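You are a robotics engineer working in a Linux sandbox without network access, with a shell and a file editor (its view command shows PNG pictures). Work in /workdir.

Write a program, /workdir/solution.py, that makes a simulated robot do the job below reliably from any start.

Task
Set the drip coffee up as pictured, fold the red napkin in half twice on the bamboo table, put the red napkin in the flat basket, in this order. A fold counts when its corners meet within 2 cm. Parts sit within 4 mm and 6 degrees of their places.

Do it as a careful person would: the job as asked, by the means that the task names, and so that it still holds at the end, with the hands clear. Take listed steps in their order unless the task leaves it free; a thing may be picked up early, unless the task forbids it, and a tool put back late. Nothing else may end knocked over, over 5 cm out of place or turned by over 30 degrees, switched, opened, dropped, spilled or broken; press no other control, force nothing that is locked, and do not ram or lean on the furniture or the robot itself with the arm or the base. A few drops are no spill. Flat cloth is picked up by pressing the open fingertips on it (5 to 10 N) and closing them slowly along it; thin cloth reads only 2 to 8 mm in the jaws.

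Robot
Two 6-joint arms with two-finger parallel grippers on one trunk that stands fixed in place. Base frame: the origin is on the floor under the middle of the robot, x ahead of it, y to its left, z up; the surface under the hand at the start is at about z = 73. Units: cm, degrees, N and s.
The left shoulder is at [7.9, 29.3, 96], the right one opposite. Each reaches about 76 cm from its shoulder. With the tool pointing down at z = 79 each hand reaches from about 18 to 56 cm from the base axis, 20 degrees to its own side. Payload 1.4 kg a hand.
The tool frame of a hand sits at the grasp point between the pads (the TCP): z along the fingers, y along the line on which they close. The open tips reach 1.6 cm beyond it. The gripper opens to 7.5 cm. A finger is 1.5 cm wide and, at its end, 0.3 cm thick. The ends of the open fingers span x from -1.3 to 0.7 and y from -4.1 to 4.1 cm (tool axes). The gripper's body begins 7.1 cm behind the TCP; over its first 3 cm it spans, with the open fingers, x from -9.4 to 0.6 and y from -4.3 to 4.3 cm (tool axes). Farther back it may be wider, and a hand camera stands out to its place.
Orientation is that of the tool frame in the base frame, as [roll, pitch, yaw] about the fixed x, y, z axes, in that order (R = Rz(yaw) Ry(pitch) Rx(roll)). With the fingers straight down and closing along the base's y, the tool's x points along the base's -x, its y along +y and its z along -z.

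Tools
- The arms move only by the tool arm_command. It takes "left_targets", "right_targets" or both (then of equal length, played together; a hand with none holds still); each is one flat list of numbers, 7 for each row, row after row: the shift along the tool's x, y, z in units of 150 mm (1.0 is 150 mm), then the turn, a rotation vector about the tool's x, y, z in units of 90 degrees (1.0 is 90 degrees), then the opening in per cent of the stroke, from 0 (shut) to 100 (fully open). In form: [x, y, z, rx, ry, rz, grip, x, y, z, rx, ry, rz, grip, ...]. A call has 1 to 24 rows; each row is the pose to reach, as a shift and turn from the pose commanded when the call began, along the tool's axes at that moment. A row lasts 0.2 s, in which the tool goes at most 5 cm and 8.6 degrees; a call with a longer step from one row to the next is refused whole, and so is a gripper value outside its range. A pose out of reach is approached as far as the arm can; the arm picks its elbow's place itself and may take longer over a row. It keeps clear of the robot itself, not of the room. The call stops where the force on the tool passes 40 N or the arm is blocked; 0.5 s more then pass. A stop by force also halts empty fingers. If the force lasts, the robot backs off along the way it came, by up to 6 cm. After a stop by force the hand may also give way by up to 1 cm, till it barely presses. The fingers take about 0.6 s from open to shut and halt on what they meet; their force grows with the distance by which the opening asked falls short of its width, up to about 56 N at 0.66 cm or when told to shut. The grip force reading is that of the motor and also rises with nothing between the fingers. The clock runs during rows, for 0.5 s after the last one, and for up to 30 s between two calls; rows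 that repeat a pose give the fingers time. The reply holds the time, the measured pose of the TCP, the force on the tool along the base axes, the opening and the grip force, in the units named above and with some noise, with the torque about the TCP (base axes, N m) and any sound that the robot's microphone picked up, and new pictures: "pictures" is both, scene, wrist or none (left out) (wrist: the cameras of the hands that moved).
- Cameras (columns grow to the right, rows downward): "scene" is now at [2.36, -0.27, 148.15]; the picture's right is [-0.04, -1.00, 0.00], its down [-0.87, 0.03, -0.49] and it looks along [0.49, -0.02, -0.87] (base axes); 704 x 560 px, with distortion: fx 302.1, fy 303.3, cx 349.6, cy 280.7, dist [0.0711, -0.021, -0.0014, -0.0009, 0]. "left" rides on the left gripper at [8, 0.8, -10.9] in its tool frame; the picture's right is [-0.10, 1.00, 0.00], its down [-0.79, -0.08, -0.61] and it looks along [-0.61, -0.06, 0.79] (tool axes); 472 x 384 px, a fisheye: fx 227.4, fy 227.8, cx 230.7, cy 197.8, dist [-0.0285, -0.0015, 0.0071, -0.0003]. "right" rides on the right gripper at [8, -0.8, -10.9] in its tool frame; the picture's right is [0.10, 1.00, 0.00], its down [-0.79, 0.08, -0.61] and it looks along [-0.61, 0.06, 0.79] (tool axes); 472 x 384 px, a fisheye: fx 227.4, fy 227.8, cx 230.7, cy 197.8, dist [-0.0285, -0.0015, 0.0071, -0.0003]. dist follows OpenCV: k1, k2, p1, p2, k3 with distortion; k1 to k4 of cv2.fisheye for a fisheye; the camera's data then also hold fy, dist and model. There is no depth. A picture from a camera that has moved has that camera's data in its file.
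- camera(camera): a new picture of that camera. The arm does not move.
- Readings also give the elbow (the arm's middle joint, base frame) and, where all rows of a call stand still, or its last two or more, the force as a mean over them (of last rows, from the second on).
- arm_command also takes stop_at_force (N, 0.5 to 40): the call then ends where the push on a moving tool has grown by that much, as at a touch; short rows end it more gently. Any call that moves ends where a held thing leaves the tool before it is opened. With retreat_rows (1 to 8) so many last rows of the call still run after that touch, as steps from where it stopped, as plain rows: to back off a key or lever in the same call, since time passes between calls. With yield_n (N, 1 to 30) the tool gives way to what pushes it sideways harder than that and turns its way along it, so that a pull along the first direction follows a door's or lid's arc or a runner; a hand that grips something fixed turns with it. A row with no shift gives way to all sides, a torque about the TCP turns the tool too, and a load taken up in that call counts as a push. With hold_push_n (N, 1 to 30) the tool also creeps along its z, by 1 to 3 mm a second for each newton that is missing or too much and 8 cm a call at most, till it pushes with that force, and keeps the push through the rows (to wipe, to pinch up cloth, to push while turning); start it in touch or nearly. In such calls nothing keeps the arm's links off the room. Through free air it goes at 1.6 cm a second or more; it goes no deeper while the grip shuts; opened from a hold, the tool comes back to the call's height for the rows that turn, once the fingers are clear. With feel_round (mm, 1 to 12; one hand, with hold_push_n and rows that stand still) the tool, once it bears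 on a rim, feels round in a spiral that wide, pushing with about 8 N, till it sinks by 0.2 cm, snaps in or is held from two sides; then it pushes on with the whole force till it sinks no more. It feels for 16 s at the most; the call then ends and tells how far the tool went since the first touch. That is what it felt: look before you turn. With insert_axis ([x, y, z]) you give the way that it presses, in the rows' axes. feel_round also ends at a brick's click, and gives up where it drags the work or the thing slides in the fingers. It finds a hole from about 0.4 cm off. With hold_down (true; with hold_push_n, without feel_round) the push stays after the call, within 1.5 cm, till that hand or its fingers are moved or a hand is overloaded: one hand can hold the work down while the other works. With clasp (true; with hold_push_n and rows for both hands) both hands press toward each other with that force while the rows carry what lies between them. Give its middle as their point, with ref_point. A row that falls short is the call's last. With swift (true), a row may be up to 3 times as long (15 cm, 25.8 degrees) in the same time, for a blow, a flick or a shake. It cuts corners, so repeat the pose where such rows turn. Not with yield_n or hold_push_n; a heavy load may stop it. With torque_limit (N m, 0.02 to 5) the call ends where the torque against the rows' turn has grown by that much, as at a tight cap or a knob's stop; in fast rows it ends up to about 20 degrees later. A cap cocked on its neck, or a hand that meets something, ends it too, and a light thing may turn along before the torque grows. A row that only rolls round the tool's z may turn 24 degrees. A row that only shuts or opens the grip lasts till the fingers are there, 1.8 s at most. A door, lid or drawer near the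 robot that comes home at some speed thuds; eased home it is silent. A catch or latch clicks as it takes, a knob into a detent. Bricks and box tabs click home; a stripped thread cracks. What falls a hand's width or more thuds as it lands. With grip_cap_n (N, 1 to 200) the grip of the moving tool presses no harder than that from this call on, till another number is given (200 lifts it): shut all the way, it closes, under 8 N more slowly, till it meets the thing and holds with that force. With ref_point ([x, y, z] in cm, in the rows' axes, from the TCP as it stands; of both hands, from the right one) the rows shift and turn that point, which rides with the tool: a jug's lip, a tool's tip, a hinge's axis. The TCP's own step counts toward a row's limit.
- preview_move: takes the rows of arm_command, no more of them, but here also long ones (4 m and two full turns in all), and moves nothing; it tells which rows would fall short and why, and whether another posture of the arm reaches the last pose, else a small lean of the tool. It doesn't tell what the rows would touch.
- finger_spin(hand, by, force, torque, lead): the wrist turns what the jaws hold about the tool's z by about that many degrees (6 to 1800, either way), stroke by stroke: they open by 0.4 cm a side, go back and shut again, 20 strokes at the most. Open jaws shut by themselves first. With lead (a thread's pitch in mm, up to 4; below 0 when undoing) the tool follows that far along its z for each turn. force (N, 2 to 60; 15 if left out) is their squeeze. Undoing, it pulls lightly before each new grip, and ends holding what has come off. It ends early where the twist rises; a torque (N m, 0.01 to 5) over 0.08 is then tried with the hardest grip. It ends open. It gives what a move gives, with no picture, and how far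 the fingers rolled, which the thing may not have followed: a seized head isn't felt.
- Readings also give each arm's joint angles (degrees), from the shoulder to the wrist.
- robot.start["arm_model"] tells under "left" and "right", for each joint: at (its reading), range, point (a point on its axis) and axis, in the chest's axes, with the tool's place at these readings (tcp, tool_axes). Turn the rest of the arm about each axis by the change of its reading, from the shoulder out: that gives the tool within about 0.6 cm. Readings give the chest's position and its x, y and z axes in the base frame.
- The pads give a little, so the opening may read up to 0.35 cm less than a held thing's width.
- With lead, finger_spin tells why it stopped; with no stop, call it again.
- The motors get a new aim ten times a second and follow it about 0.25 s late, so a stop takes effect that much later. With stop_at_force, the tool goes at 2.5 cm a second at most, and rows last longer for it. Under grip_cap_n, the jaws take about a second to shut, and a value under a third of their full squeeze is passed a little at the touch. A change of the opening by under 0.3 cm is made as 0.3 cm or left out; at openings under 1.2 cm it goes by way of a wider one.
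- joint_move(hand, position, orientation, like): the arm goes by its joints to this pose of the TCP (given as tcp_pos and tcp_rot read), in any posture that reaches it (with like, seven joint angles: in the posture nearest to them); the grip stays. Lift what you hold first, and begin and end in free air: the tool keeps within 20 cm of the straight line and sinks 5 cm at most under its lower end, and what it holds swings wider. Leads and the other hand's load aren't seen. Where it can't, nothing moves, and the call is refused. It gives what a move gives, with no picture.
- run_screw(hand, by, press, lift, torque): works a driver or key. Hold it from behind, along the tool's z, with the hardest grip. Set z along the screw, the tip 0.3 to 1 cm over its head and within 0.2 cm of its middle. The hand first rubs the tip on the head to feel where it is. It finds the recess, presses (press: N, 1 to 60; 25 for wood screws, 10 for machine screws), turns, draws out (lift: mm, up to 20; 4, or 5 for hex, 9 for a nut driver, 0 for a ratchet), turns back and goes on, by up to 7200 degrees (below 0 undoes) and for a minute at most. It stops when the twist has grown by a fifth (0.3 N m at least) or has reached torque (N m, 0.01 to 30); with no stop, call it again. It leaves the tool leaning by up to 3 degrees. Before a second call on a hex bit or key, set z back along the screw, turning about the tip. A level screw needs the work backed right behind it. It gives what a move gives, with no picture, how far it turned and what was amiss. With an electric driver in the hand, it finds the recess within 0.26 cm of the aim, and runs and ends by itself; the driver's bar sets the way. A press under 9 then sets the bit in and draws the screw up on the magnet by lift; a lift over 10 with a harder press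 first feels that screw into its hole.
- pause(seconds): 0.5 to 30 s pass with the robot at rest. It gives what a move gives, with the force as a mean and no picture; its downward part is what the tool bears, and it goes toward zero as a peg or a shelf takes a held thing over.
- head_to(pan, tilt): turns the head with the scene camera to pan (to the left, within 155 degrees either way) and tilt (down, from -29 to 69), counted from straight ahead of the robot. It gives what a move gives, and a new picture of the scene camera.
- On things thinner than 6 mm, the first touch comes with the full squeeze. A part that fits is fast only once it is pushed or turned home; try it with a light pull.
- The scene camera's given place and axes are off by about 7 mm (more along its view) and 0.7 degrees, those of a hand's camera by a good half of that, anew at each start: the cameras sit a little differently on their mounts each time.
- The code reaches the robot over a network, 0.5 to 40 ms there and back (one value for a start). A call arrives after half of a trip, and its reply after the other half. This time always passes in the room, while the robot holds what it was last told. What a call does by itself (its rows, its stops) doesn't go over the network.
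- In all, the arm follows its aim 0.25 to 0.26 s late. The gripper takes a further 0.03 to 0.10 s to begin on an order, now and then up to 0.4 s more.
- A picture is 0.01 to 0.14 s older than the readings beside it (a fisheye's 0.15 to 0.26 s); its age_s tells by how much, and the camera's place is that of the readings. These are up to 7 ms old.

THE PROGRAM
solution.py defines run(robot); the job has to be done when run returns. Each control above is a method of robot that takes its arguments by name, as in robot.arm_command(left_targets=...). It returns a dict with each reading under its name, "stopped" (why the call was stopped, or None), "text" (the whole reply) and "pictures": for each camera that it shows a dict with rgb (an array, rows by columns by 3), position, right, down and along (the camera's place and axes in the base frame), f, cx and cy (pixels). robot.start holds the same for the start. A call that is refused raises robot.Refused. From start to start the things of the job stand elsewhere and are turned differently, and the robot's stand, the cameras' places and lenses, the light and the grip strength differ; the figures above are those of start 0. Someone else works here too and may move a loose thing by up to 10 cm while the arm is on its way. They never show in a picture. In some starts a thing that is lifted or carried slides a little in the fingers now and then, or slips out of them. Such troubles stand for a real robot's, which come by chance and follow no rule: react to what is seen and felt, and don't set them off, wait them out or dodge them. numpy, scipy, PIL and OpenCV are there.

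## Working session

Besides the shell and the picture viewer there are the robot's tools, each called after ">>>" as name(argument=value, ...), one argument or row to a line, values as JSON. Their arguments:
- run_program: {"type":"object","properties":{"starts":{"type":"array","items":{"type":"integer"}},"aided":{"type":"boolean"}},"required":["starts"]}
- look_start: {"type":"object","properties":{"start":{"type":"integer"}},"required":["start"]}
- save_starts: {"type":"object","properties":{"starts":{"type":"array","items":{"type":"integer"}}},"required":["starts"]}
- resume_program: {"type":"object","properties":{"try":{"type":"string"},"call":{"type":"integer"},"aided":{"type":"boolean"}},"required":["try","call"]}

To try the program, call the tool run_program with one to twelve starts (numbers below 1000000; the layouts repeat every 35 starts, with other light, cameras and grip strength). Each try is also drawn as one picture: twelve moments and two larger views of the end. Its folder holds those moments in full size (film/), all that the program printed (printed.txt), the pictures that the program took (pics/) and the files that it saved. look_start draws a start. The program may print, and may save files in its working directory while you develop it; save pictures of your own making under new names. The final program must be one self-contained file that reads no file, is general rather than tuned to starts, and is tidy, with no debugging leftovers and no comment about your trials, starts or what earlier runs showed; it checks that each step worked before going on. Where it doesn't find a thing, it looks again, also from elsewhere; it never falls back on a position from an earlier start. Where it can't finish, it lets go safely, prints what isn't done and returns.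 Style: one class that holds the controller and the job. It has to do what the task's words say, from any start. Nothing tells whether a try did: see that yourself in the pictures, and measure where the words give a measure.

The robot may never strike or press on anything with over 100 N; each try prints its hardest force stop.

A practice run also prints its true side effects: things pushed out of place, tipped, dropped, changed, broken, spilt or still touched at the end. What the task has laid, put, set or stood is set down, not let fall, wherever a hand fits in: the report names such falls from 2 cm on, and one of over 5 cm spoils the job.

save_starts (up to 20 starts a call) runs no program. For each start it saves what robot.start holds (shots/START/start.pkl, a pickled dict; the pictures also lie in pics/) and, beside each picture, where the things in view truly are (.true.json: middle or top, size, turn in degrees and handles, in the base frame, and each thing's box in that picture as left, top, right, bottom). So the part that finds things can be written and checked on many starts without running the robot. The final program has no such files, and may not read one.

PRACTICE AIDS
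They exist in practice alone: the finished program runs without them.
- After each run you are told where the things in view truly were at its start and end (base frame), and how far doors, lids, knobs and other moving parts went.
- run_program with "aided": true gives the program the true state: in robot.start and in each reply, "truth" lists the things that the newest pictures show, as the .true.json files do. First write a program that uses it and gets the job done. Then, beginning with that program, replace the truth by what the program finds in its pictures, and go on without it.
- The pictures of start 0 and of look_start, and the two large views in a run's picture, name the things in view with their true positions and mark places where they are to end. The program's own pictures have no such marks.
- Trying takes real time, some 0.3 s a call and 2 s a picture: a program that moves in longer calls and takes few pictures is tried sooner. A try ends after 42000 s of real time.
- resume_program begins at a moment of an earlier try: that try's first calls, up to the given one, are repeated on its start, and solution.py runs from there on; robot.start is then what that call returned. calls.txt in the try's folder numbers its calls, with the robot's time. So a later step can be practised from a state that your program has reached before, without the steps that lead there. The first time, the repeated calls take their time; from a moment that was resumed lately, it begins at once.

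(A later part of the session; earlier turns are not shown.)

View /workdir/tmp/a.png

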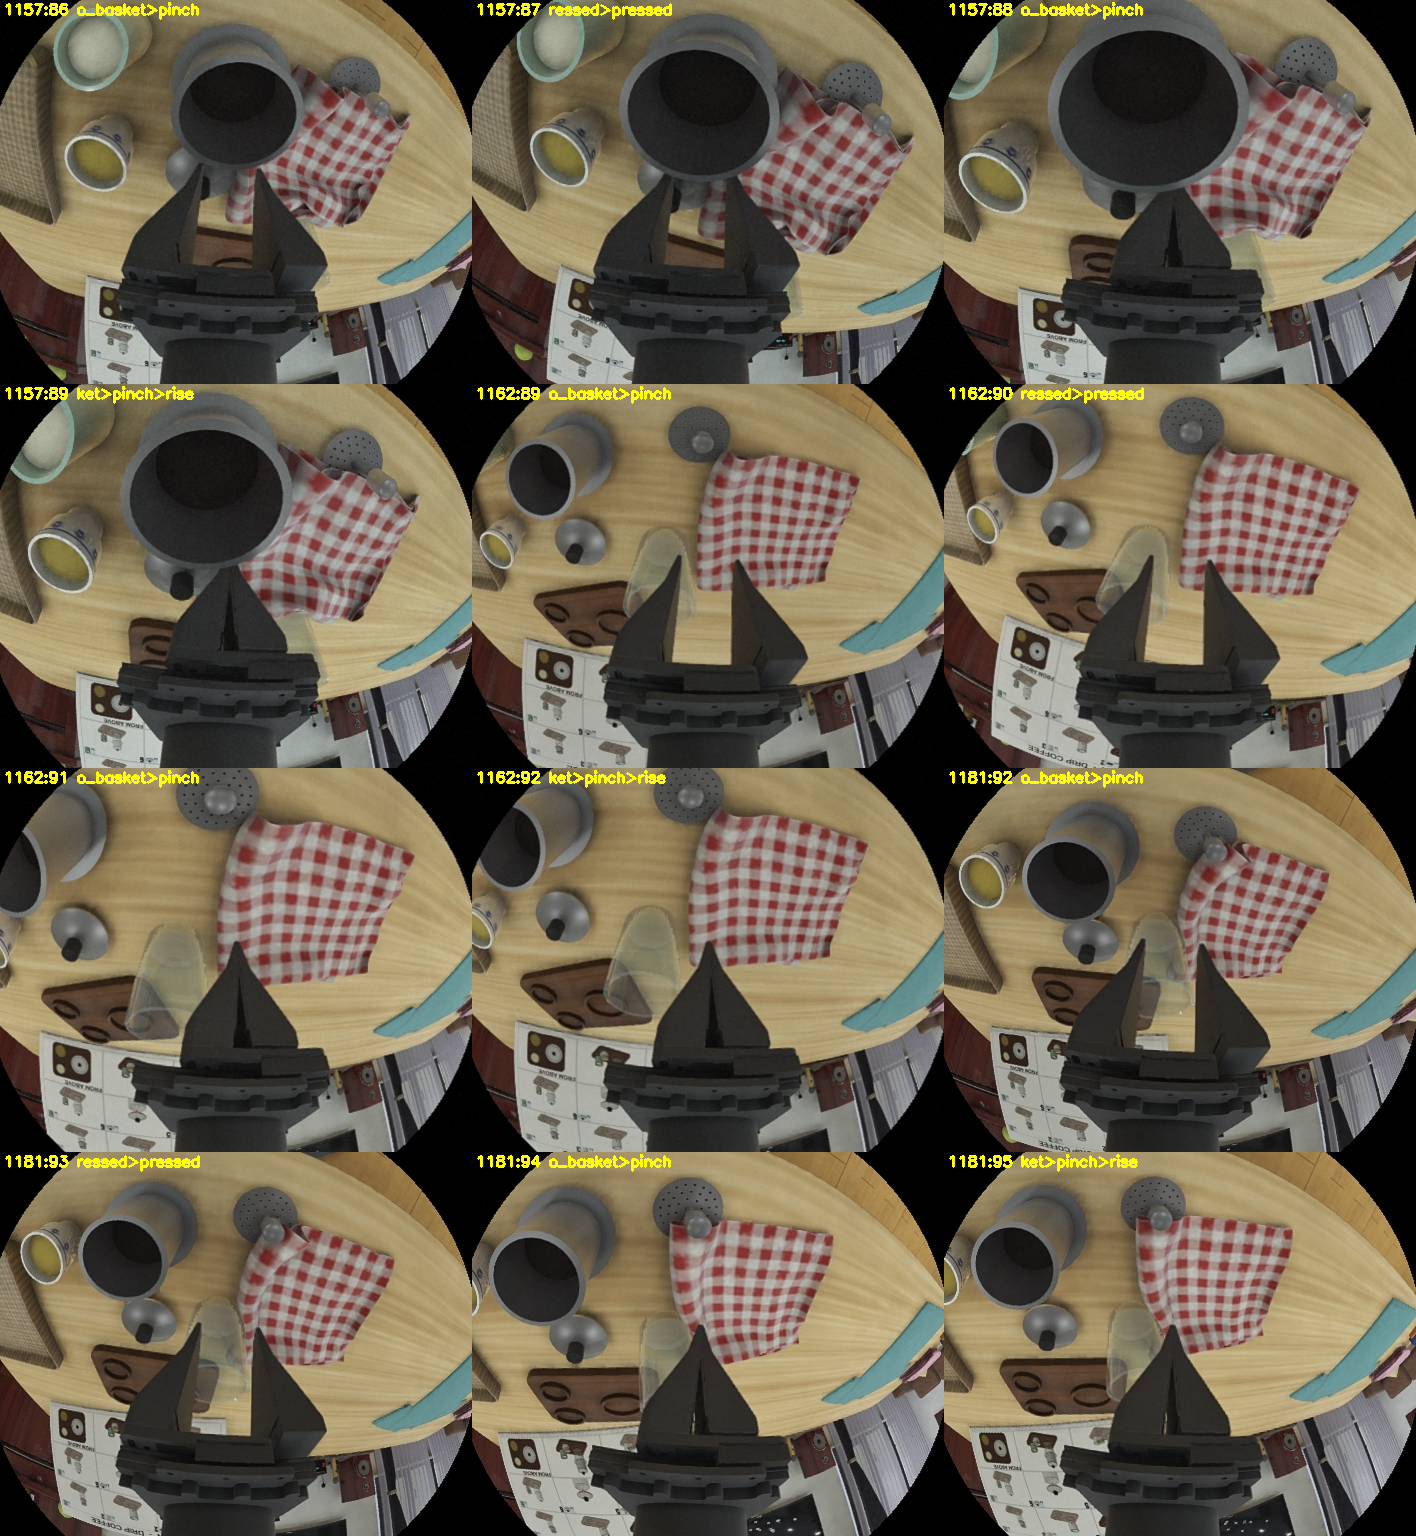

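```bash
cd /workdir && wc -l src/*.py tmp/x2.py tmp/dbg.py && cat src/70_napkin.py
```

```text
   159 src/10_geom.py
    80 src/20_shapes.py
   233 src/30_vision.py
   108 src/35_search.py
   213 src/40_plan.py
    77 src/45_cloth.py
   355 src/50_class.py
   170 src/60_coffee.py
   462 src/70_napkin.py
    60 src/80_run.py
    64 tmp/x2.py
    55 tmp/dbg.py
  2036 total

    # ------------------------------------------------------------ the napkin

    def find_napkin(self):
        """Looks the table over and finds the napkin; returns its length along its yaw and its width."""
        self.survey()
        picture, eye = self.pictures['scene'], self.eye('scene')
        spots = cloth_spots(picture, eye)
        if len(spots) * PITCH ** 2 < 100:
            raise RuntimeError('not found: napkin')
        self.corners, frame = cloth_corners(spots, self.yaw)
        self.cloth, self.yaw = spots[::7], heading(frame[:2, 0])
        self.edge = self.edge or table_edge(picture, eye, frame[1, 3])
        return np.ptp(carry(invert(frame), spots)[:, :2], axis=0)

    def fit_open_napkin(self):
        for quarter in range(4):
            yaw = heading(self.corners[2:].sum(0) - self.corners[:2].sum(0)) + 90 * quarter
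            self.put('napkin', flat_frame(self.cloth.mean(0), yaw), [0.5, 0.5, 0.02, 0.1, 0.1, 2])
            if self.see('scene', 'napkin'):
                self.corners = np.roll(carry(self.pose('napkin'), CORNERS), quarter, 0)
                return
        del self.anchor['napkin']

    def spot_corner(self, hand, frame, side, within):
        """The shift that puts a frame on a corner in a hand's last picture, or None. The cloth lies toward x and side."""
        picture, eye = self.pictures[hand], self.eye(hand)
        spots = carry(invert(frame), cloth_spots(picture, eye))[:, :2] * [1, side]
        spots = spots[(abs(spots - 1.5) < within + 2).all(1)]
        if len(spots) < 40:
            return None
        corner = spots[np.argmin(spots.sum(1))]
        for axis in (0, 1):
            along = spots[abs(spots[:, 1 - axis] - corner[1 - axis] - 1.3) < 0.7]
            corner[axis] = np.quantile(along[:, axis], 0.02) if len(along) else corner[axis]
        found = frame @ shift(corner[0], side * corner[1])
        around = carry(invert(eye) @ found, [[x, side * y, 0] for x, y in itertools.product((-0.9, 0, 1), repeat=2)])
        if abs(corner).max() < within and sample(picture['clear'], project(picture, around)).min() > 0.9:
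            return (found - frame)[:3, 3]
        return None

    def spot_side(self, hand, frame, _, within):
        """Does the same for the middle of a side of the folded napkin."""
        x, y, _ = carry(invert(frame), cloth_spots(self.pictures[hand], self.eye(hand))).T
        if np.sum((x < 8) & (abs(y) < 2.5)) * PITCH ** 2 < 10:
            return None
        middle = np.array([np.quantile(x[abs(y) < 2.5], 0.01), np.quantile(y[x < 8], [0.01, 0.99]).mean()])
        return frame[:3, :2] @ middle if abs(middle).max() < within else None

    def gauge(self, hand, frame, within):
        """Learns a hand's height from how large the check looks beside a corner; tells whether that corner lies flat."""
        def miss(x):
            eye = self.eye(hand, x)
            ways = rays @ eye[:3, :3].T
            spots = eye[:3, 3] + ways * (patch[2, 3] - eye[2, 3]) / ways[:, 2:]
            return (norm(spots[:2] - spots[2:], axis=1) / 2 - CHECK) / 0.04

        step = self.spot_corner(hand, frame, SIDE[hand], within)
        if step is None:
            return False
        patch = shift(*step) @ frame @ shift(2.7, 3.7 * SIDE[hand], 0.15)
        steps = check_steps(self.pictures[hand], self.eye(hand), patch)
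        if steps is not None:
            rays = carry(invert(self.eye(hand)) @ patch, np.column_stack([[*steps, *-steps], np.zeros(4)]))
            self.learn(miss, hand)
        return steps is not None

    def track(self, frames, doubts, side, hem=True):
        """Corrects the hands' frames on their corners; a corner not yet seen moves with the other."""
        spot = self.spot_corner if hem else self.spot_side
        steps = {hand: spot(hand, frames[hand], side * SIDE[hand], doubt) for hand, doubt in doubts.items()}
        for (hand, step), other in zip(steps.items(), reversed(steps.values())):
            if step is not None:
                frames[hand], doubts[hand] = shift(*step) @ frames[hand], max(doubts[hand] / 2, 1.5)
            elif other is not None and doubts[hand] > 3:
                frames[hand] = shift(*other) @ frames[hand]
            else:
                doubts[hand] = min(1.5 * doubts[hand], 6)

    def lead(self, *aims, level=(), upright=10, onward=(0, 0, 0), **options):
        """Moves the hands' fingertips through spots, each hand tilted so that it has room there and a step onward."""
        ways = {hand: [] for hand in aims[0]}
        for aim in aims:
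            tools, tilts = ease(aim, self.poses(), self.tilts, level, self.tools(), 0, upright, onward)
            self.tilts.update(tilts)
            for hand, way in ways.items():
                way.append(self.reading_for(hand, tools[hand]))
        if not self.glide(ways, **options):
            for hand in ways:
                self.settle(hand)
            self.glide({hand: way[-1:] for hand, way in ways.items()}, **options)
            if self.reading['stopped'] or max(norm((tools[hand] - self.tool(hand))[:3, 3]) for hand in ways) > 3:
                raise RuntimeError('the arms did not get to where they were sent')
        return tools

    def press(self, ways, shares, force):
        """Presses open fingers down and rolls each hand until both bear, the one toward its way the more by a share."""
        rolls, steps = dict.fromkeys(ways, 0.0), dict.fromkeys(ways, 1.2)
        for tries in range(V['levels']):
            rows = {}
            for hand, roll in rolls.items():
                tips = shift(*carry(self.aim[hand], TIPS)) @ turn(2, heading(ways[hand]))
                rows[hand] = [(tips @ turn(1, roll) @ invert(tips) @ self.aim[hand], self.gap[hand])] * (5 if tries else 10)
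            self.play(rows, hold_push_n=force)
            for hand, before in rolls.items():
                miss = shares[hand] - self.lever(hand, ways[hand]) / (self.gap[hand] / 2)
                steps[hand] = max(steps[hand] * (0.6 if miss * before < 0 else 1), 0.3)
                rolls[hand] = np.sign(miss) * steps[hand] * (miss < -0.5 or miss > 0.5 and steps[hand] > 0.3)
            self.levelled(ways, rolls)
            if not any(rolls.values()):
                break
        for hand in (hand for hand, roll in rolls.items() if shares[hand] and not roll):
            self.learn(lambda x: self.on_table(hand, ways[hand], x), hand)

    def on_table(self, hand, way, x):
        """The misfit of a pressed hand whose finger toward way stands on the cloth, and the other on the table."""
        tool = self.tool(hand, x)
        roll = np.degrees(tool[2, 1]) * np.sign(tool[:3, 1] @ way)
        return np.array([(carry(tool, TIPS)[2] - TABLE - 0.05) / 0.25, (roll - 1.3) / 1.0])

    def lever(self, hand, way):
        """How far toward way from the middle of the fingertips the table bears on them."""
        push = np.array(self.reading[hand + '_force'])
        moment = 100 * np.array(self.reading[hand + '_moment']) - np.cross(self.tool(hand)[:3, :3] @ TIPS, push)
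        return moment @ np.cross(way, [0, 0, 1]) / max(push[2], 3)

    def levelled(self, *args):
        pass

    def holds_cloth(self, hand):
        return self.gap[hand] == 0 and 0.07 < self.reading[hand + '_finger_gap'] < 2.0 and not self.load(hand)

    def pinch(self, frames, facings, spots, layers, upright=10, retries=2):
        """Gathers cloth between the fingers and lifts it a little. Returns where in their frames the hands hold it.

        Each hand has a frame on a corner, with x into the cloth, and a spot in it. There its inner finger stands, while
        the outer one sweeps up the hem from the table.
        """
        def aim(hand):
            return carry(frames[hand], [spots[hand][0] - wide / 2, spots[hand][1], 0]), heading(ways[hand]) + 90 * facings[hand]

        def over(hand, z):
            (spot, yaw), (swing, lean, _) = aim(hand), self.tilts[hand]
            back = z * np.tan(np.radians(lean)) + 0.012 * lean
            return tips_pose(spot + carry(turn(2, yaw + swing), [-back, 0, z]), yaw + swing, lean, -(1 + 0.8 * layers) * facings[hand])

        def tilt(guesses):
            self.tilts.update(ease({hand: aim(hand) for hand in frames}, self.poses(), guesses, frames, self.tools(), wide, upright)[1])

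        def closing(hand, start, gap):
            pose, gap = gathering(self.aim[hand], ways[hand], start, gap, V['thick'][layers // 2], V['follow'])
            drift = V['drift'] * (layers == 2) * (0.6 + 2.4 * np.tan(np.radians(self.tilts[hand][1]))) * (start - gap) / wide
            return shift(*carry(turn(2, aim(hand)[1]), [-drift, 0, 0])) @ pose, gap

        height, wide, ways = 0.5 * layers - 0.3, V['gap1'] if layers < 4 else V['deep3'] + V['wide4'], {hand: frame[:3, 0] for hand, frame in frames.items()}
        doubts = dict.fromkeys(frames, 4 if layers == 1 else 5)
        tilt(None)
        for hand in frames:
            self.travel(hand, over(hand, 9), gap=wide, look=True)
        for z in (height + 4, height + 1):
            self.track(frames, doubts, 1, layers < 4)
            tilt(self.tilts)
            self.glide({hand: [self.reading_for(hand, over(hand, z))] for hand in frames}, speed=2.0, look=True)
        self.anchor.pop('napkin', None)
        self.track(frames, doubts, 1, layers < 4)
        if max(doubts.values()) >= 6:
            raise RuntimeError("the napkin's corner is not where it was")
        for hand, _ in itertools.product(frames, range(2)):
            if norm((over(hand, height + 0.7) - self.tool(hand))[:2, 3]) > 0.2:
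                self.nudge(hand, over(hand, height + 0.7))
        held = {hand: spots[hand] + (carry(self.tool(hand), TIPS) - carry(over(hand, height + 0.7), TIPS)) @ frame[:3, :2]
                for hand, frame in frames.items()}
        self.press(ways, dict.fromkeys(frames, V['share'][layers // 2]), V['force'])
        self.pressed(frames, held, spots, V['force'])
        for _ in range(4):
            starts = {hand: self.reading[hand + '_finger_gap'] for hand in frames}
            shares = [*np.linspace(1, 0, int(max(starts.values()) / 0.35) + 2)[1:], 0, 0]
            if self.play({hand: [closing(hand, start, start * share) for share in shares] for hand, start in starts.items()}, look=True, hold_push_n=V['force']):
                break
        self.rise(frames, 3, 0)
        empty = {hand: frame for hand, frame in frames.items() if not self.holds_cloth(hand)}
        if empty and not retries:
            raise RuntimeError('the fingers did not catch the napkin')
        return held | self.pinch(empty, facings, spots, layers, upright, retries - 1) if empty else held

    def pressed(self, frames, held, deep, force):
        self.play({hand: [(self.aim[hand], self.gap[hand])] for hand in frames}, look=True, hold_push_n=force)

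    def near_corners(self):
        """A frame in the middle of the near side with x along the napkin, and like frames on that side's ends."""
        yaw = heading(self.corners[2:].sum(0) - self.corners[:2].sum(0))
        return flat_frame(self.corners[:2].mean(0), yaw), {hand: flat_frame(corner, yaw) for hand, corner in zip(SIDE, self.corners)}

    def align(self, tools):
        for (hand, goal), _ in itertools.product(tools.items(), range(2)):
            if abs(goal - self.tool(hand))[:3, 3].max() > 0.25:
                self.nudge(hand, goal)

    def strain(self):
        """How much closer the hands should be: more than the taut hem between them holds them back."""
        way = turn(2, heading(carry(self.tool('left'), TIPS) - carry(self.tool('right'), TIPS)))[:3, 0]
        pull = sum(side * way @ (self.read(hand) - self.aim[hand])[:3, 3] for hand, side in SIDE.items())
        return pull + 2 * V['slack'] if pull > 0.35 else 0

    def open_toward(self, moves, opening):
        """Opens the fingers while each hand makes a small move."""
        shares = [*np.linspace(0, 1, int(4 + max(map(norm, moves.values()))) + 1)[1:], 1]
        if not self.play({hand: [(shift(*move * share) @ self.aim[hand], opening * share) for share in shares] for hand, move in moves.items()}, look=True):
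            self.play({hand: [(self.aim[hand], opening)] * 3 for hand in moves}, look=True)

    def rise(self, hands, height, gap=None, back=0.0):
        """Lifts hands, and draws them back along their lean by a share of the height."""
        self.glide({hand: [shift(*self.aim[hand][:2, 2] * -back * height, height) @ self.aim[hand]] for hand in hands}, gap=gap, speed=1.5, look=True)
        for hand in hands:
            self.settle(hand)

    def touch(self, aims, onward, gap=0.0, roll=0.0):
        """Presses fingertips on the cloth at spots, the hands leaning as little as lets them move onward."""
        ends = {hand: (spot + onward, yaw) for hand, (spot, yaw) in aims.items()}
        self.tilts.update(ease(ends, self.poses(), None, aims, self.tools(), 3, V['lean4'])[1])
        for z in (6, 2.2):
            poses = {}
            for hand, (spot, yaw) in aims.items():
                swing, lean, _ = self.tilts[hand]
                poses[hand] = tips_pose(spot + carry(turn(2, yaw + swing), [-z * np.tan(np.radians(lean)), 0, z]), yaw + swing, lean, roll)
            self.glide({hand: [self.reading_for(hand, pose)] for hand, pose in poses.items()}, gap=gap, speed=2.0, look=z < 3)
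        self.align(poses)
        self.play({hand: [(self.aim[hand], gap)] * 10 for hand in aims}, look=True, hold_push_n=V['force2'])

    def smooth(self, hand, corner, inset, facing):
        """Strokes a creased hem flat toward a corner, a frame with x into the cloth.

        One finger holds the cloth down while the other, a little higher, opens over the hem.
        """
        way, start, lift = corner[:3, 0], V['gap4'], V['lift4']
        spot = carry(corner, [V['behind'] - start / 2, inset, 0])
        self.touch({hand: (spot, heading(way) + 90 * facing)}, -3 * way, start, facing * np.degrees(lift / (start + 0.3)))
        gaps = np.minimum(np.arange(start + 0.4, V['behind'] + V['past'] + 0.8, 0.4), V['behind'] + V['past'])
        self.play({hand: [gathering(self.aim[hand], way, start, gap, -lift, V['follow4']) for gap in gaps]}, look=True, hold_push_n=V['force2'])

    def slide(self, aims, way):
        """Presses shut fingers on the napkin and draws it over the table."""
        self.touch(aims, way)
        self.glide({hand: [shift(*way) @ self.aim[hand]] for hand in aims}, speed=0.8, hold_push_n=V['force2'])
        self.rise(aims, 8)
        self.corners += way

    def draw_back(self, facings, width, room):
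        """Slides the napkin away from the table's edge and the trunk until there is room to pinch its near hem."""
        start = self.near_corners()[0]
        way = start[:3, 0] * (max(self.edge + room + 1.5, V['near1']) - self.corners[:2, 0].min())
        if way[0] > 1.5:
            self.anchor.pop('napkin', None)
            for hand, pose in ease(line_aims(start, 11, 12, width + 4, facings), self.poses())[0].items():
                self.travel(hand, pose, gap=0)
            self.slide(line_aims(start, 13, 0, width, facings), way)

    def first_fold(self):
        """Lifts the napkin by its near corners, lays its lower half down and the upper half back on it."""
        def aims(frame, x, z):
            return line_aims(frame, x, z, width, facings)

        def over(x, z):
            holds = {'left': V['hold1'][0] + 0.07 * max(self.tilts['left'][1] - 29, 0), 'right': V['hold1'][1]}
            return {hand: (carry(frame, [holds[hand] + x, held[hand][1] + V['bias1'][hand == 'right'], z]), heading(site[:2, 0]) + 90)
                    for hand, frame in ends.items()}

        self.fit_open_napkin()
        self.draw_back({'left': -0.5, 'right': 0.5}, 22, 2.0)
        facings, site = {'left': 1, 'right': 1}, strip_site(self.poses(), self.edge, self.corners[:, 1].max())
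        start, frames = self.near_corners()
        lean = ease(line_aims(site, 4, 3, 27.5, facings), self.poses(), None, SIDE)[1]['left'][1]
        spots = {hand: (V['deep1'], SIDE[hand] * inset) for hand, inset in zip(SIDE, V['inset1'])}
        held = self.pinch(frames, facings, spots, 1, np.clip(lean - 5, 10, V['up1']))
        width, hang = norm(self.corners[0] - self.corners[1]) + held['left'][1] - held['right'][1], SQUARE - 2.6
        self.lead(aims(start, 4, 6), aims(start, 7, 17), aims(start, 9, hang + 2), speed=2.0, look=True)
        self.lead(*(aims(blend(start @ shift(9), site @ shift(-2), share), 0, hang + 2) for share in (0.25, 0.5, 0.75, 1)), speed=2.0, look=True)
        for tries in range(3):
            if tries:
                self.lead(aims(site, 10, hang - 10), aims(site, -2, hang + 2), speed=2.0)
            self.lead(aims(site, 3.5, hang - 3), aims(site, 10, hang - 10), aims(site, 17, hang - 17), speed=1.5, look=True)
            ends = {hand: site @ shift(y=-SIDE[hand] * SQUARE / 2) for hand in SIDE}
            doubts, flat = dict.fromkeys(SIDE, 6), False
            for x, z in V['way1']:
                self.track(ends, doubts, 1)
                self.lead(over(x, z), level=SIDE if z < 5 else (), speed=1.5, look=True)
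                doubts['left'] = max(doubts['left'], 4)
                flat |= self.gauge('left', ends['left'], doubts['left'])
            if flat:
                break
        self.track(ends, doubts, 1)
        self.lead(over(0, V['low1']), level=SIDE, speed=1.5, look=True)
        self.track(ends, doubts, 1)
        strain = self.strain()
        ends = {hand: end @ shift(y=SIDE[hand] * strain / 2) for hand, end in ends.items()}
        self.align(self.lead(over(0, V['low1']), level=SIDE, speed=1.0))
        self.open_toward(dict.fromkeys(SIDE, -site[:3, 0] * V['fore1']), V['open1'])
        self.retire(SIDE, 6, ['right'])
        self.park('right')
        self.yaw = heading(site[:2, 1])
        self.flatten({'left': ends['right'] @ turn(2, 90)})

    def flatten(self, frames):
        """Strokes along the crease that the first fold's pinch has left at the strip's near corner."""
        doubts = {'left': 4}
        for z in (9, 5):
            spot = carry(frames['left'], [3, -1.5, z])
            self.travel('left', ease({'left': (spot, heading(frames['left'][:2, 0]) - 90)}, self.poses(), None, SIDE, self.tools())[0]['left'], gap=5, look=True)
            self.track(frames, doubts, 1)
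        self.smooth('left', frames['left'], -V['inset4'], -1)
        self.rise(['left'], 7)

    def take_open_corner(self, frame):
        """Pinches the strip's two loose layers. Where the jaws feel too much or too little, it lays them flat again."""
        frames = {'left': frame}
        for left in reversed(range(5)):
            held = self.pinch(frames, {'left': -1}, {'left': (V['deep2'], -V['inset2'][0])}, 2, V['up2'][0])
            gap, force = self.reading['left_finger_gap'], self.reading['left_finger_force']
            if gap < V['wedge'] and (gap + 0.002 * force > 0.26 or not left):
                return held
            self.open_toward({'left': -frame[:3, 0] * V['fore1']}, V['open1'])
            self.rise(['left'], 6)
            self.flatten(frames)
        raise RuntimeError("the fingers did not catch both of the napkin's layers")

    def overshoot(self, corner):
        """How far the upper layers will spring beyond a corner of the lower ones, judged by how short the packet is."""
        x, y, _ = carry(invert(corner), cloth_spots(self.pictures['left'], self.eye('left'))).T
        beside = x[(y > 1.5) & (y < 4)]
        return 1.6 * (15.2 - np.quantile(beside, 0.996)) if len(beside) > 300 else 0

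    def second_fold(self):
        """Lifts the strip's near end over to its far end."""
        def over(x, z, hands=SIDE):
            return {hand: (carry(ends[hand], [land - x, wide * (hand == 'right') - held[hand][1] - V['out2'], z]),
                           heading(start[:2, 0]) + 90 * facings[hand]) for hand in hands}

        def follow():
            """Keeps track of the far corner, which the upper half may drag along; tells how far it has gone ahead."""
            before, doubts['left'] = ends['left'], max(doubts['left'], 2.5)
            self.track(ends, doubts, -1)
            ends['right'] = ends['left']
            return way @ (ends['left'] - before)[:3, 3]

        facings = {'left': -1, 'right': 1}
        self.draw_back({'left': -0.5}, 0, 2.9)
        start, frames = self.near_corners()
        held = self.take_open_corner(frames['left'])
        self.go('left', tips_pose([*carry(self.tool('left'), TIPS)[:2], TABLE + V['wait2']], heading(start[:2, 0]) - 90, V['lean2']), speed=2.0)
        held |= self.pinch({'right': frames['right']}, facings, {'right': (V['deep2'], V['inset2'][1])}, 2, V['up2'][1])
        back = max(self.corners[2:, 0].mean() - max(V['far'], self.edge + 18), 0)
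        ends = dict.fromkeys(SIDE, flat_frame(self.corners[3] - back * start[:3, 0], heading(start[:2, 0]) + 180))
        way = start[:3, 0]
        doubts, style = {'left': 7}, dict(level=['left'], upright=V['up3'], onward=way * V['fore2'])
        land, wide = V['land'], V['wide2']
        self.lead(over(land - 24.8, 6), speed=1.5, look=True)
        wide -= self.strain()
        self.lead(over(land - 20.8, 10), over(land - 14.3, 11), **style, speed=1.5, look=True)
        for again in (0, 1):
            for x, z in (*V['way2'][again:], (0, V['low2'])):
                follow()
                wide -= self.strain()
                self.lead(over(x, z), **style, speed=1.5, look=True)
            dragged, beyond = follow(), self.overshoot(ends['left'])
            if again or dragged < V['again'] and beyond < V['beyond']:
                break
            land += np.clip(beyond - 0.2, 0, 1.8)
        wide -= self.strain()
        self.align(self.lead(over(0, V['low2'], ['right']), **style, speed=1.5, look=True))
        self.open_toward({'right': way * V['fore2']}, V['open2'])
        self.retire(['right'], 7)
        self.align(self.lead(over(0, V['low4'], ['left']), **{**style, 'upright': V['up4']}, speed=1.5, look=True))
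        self.open_toward({'left': way * V['fore4'] + [0, 0, V['rise4']]}, V['open4'])
        self.rise(['left'], 6)
        self.smooth('left', ends['left'], V['inset4'], 1)
        self.retire(['left'], 7)

    def fold(self):
        """Folds the napkin until its outline is that of four layers."""
        for _ in range(3):
            length, width = self.find_napkin()
            if max(length, width) < 21:
                return
            if length < 26 or 21 < width < 26:
                break
            (self.first_fold if width > 21 else self.second_fold)()
        raise RuntimeError('the napkin does not lie fit for folding')

    def retire(self, hands, height, leaving=None):
        """Takes hands up off the cloth, and then those that are leaving toward their own sides."""
        self.rise(hands, height, back=0.5)
        aims = {}
        for hand in hands if leaving is None else leaving:
            spot, yaw = carry(self.tool(hand), TIPS), heading(-self.tool(hand)[:2, 0])
            aims[hand] = np.array([0.55 * spot[0] + 16, spot[1] - V['aside'] * SIDE[hand], TABLE + 17]), 0.6 * yaw
        if aims:
            self.lead(aims)

    def swivel(self, start, end):
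        """Slides and turns the folded napkin from one frame to another under the left hand's open fingertips."""
        def way(yaw, z=0.0):
            frames = (blend(start, end, share) for share in np.linspace(0, 1, 5))
            return [tips_pose(carry(frame, [0, 0, z]), heading(frame[:2, 0]) + yaw, V['lean5']) for frame in frames]

        poses, gap = self.poses(), V['gap5']
        yaw = min(range(-180, 180, 10), key=lambda yaw: sum(norm(strains('left', pose, gap, poses)) + 0.01 * abs(joints('left', pose)[5]) for pose in way(yaw)))
        self.travel('left', way(yaw, 7)[0], gap=gap, look=True)
        self.go('left', way(yaw, 2.5)[0], speed=2.0)
        for share in np.linspace(0, 1, V['stages'] + 1)[1:]:
            self.press({'left': self.tool('left')[:3, 1] * [1, 1, 0]}, {'left': 0}, V['force5'])
            before = blend(start, end, share - 1 / V['stages'])
            steps = (blend(start, end, share - rest / V['stages']) for rest in (0.5, 0))
            self.go('left', *(step @ invert(before) @ self.tool('left') for step in steps), speed=V['speed5'], look=True, hold_push_n=V['force5'])
        self.retire(['left'], 7)
        self.yaw += 0.8 * untwist(invert(start) @ end)[5]

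    def lane(self):
        """How far ahead the folded napkin passes between the table's edge and the server."""
        nearest = carry(self.pose('server'), [[x, y, 0] for x in (-6.4, 6.4) for y in (-4.7, 4.7)])[:, 0].min() - 2
        return max(min(self.pose('basket')[0, 3], nearest - V['lane'], 45), self.edge + 10)

    def line_up(self):
        """Brings the folded napkin into its lane, within the right hand's reach and with its last fold ahead."""
        x = self.lane()
        for _ in range(3):
            start = flat_frame(self.cloth.mean(0), self.yaw)
            end = flat_frame([x, max(30 - np.sqrt(49 ** 2 - (x - 6) ** 2), -5)], V['yaw5'])
            if norm((end - start)[:3, 3]) < 5 and abs(untwist(invert(start) @ end)[5]) < 25:
                return
            self.swivel(start, end)
            self.find_napkin()

    def draw_into_basket(self):
        """Draws the folded napkin by the middle of its last fold over the table and the basket's rim."""
        def trail(frame, x, z):
            return {'right': (carry(frame, [x, 0, z]), heading(frame[:2, 0]) + 90)}

        spine = self.near_corners()[0]
        self.pinch({'right': spine}, {'right': -1}, {'right': (V['deep3'], 0.5)}, 4)
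        start, basket = flat_frame(carry(self.tool('right'), TIPS), heading(spine[:2, 0]) + 180), self.pose('basket')
        end = flat_frame(basket[:3, 3], (heading(basket[:2, 0]) + 45) % 90 - 135)
        gate = flat_frame([self.lane(), min(end[1, 3] + V['gate'], start[1, 3] - 3)], -90)
        across = carry(invert(end), gate[:3, 3])[1]
        rim = flat_frame(carry(end, [-10, 0.3 * across, 0]), heading(end[:2, 0]) - 1.5 * across)
        end = end @ shift(y=-0.1 * across)
        self.lead(trail(start, 2, V['high4']), trail(gate, 0, V['high4']), trail(rim, 0, V['high5']), speed=V['speed3'], look=True)
        self.lead(trail(end, -2, V['high5']), trail(end, V['end3'] - 0.7, V['high5'] - 2.5), speed=V['speed3'], look=True)
        self.align(self.lead(trail(end, V['end3'], V['low3']), level=['right'], speed=1.0, look=True))
        self.open_toward({'right': end[:3, 0] * V['fore3']}, V['open3'])
        self.rise(['right'], 8)
        self.yaw = heading(end[:2, 0]) + 180

    def share_in_basket(self):
        self.find_napkin()
        return np.mean(abs(carry(invert(self.pose('basket')), self.cloth)[:, :2]).max(1) < 11)

    def stow(self):
        if self.share_in_basket() < 0.1:
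            self.line_up()
            self.draw_into_basket()
        if self.share_in_basket() < 0.9:
            raise RuntimeError('the napkin does not lie in the basket')
```

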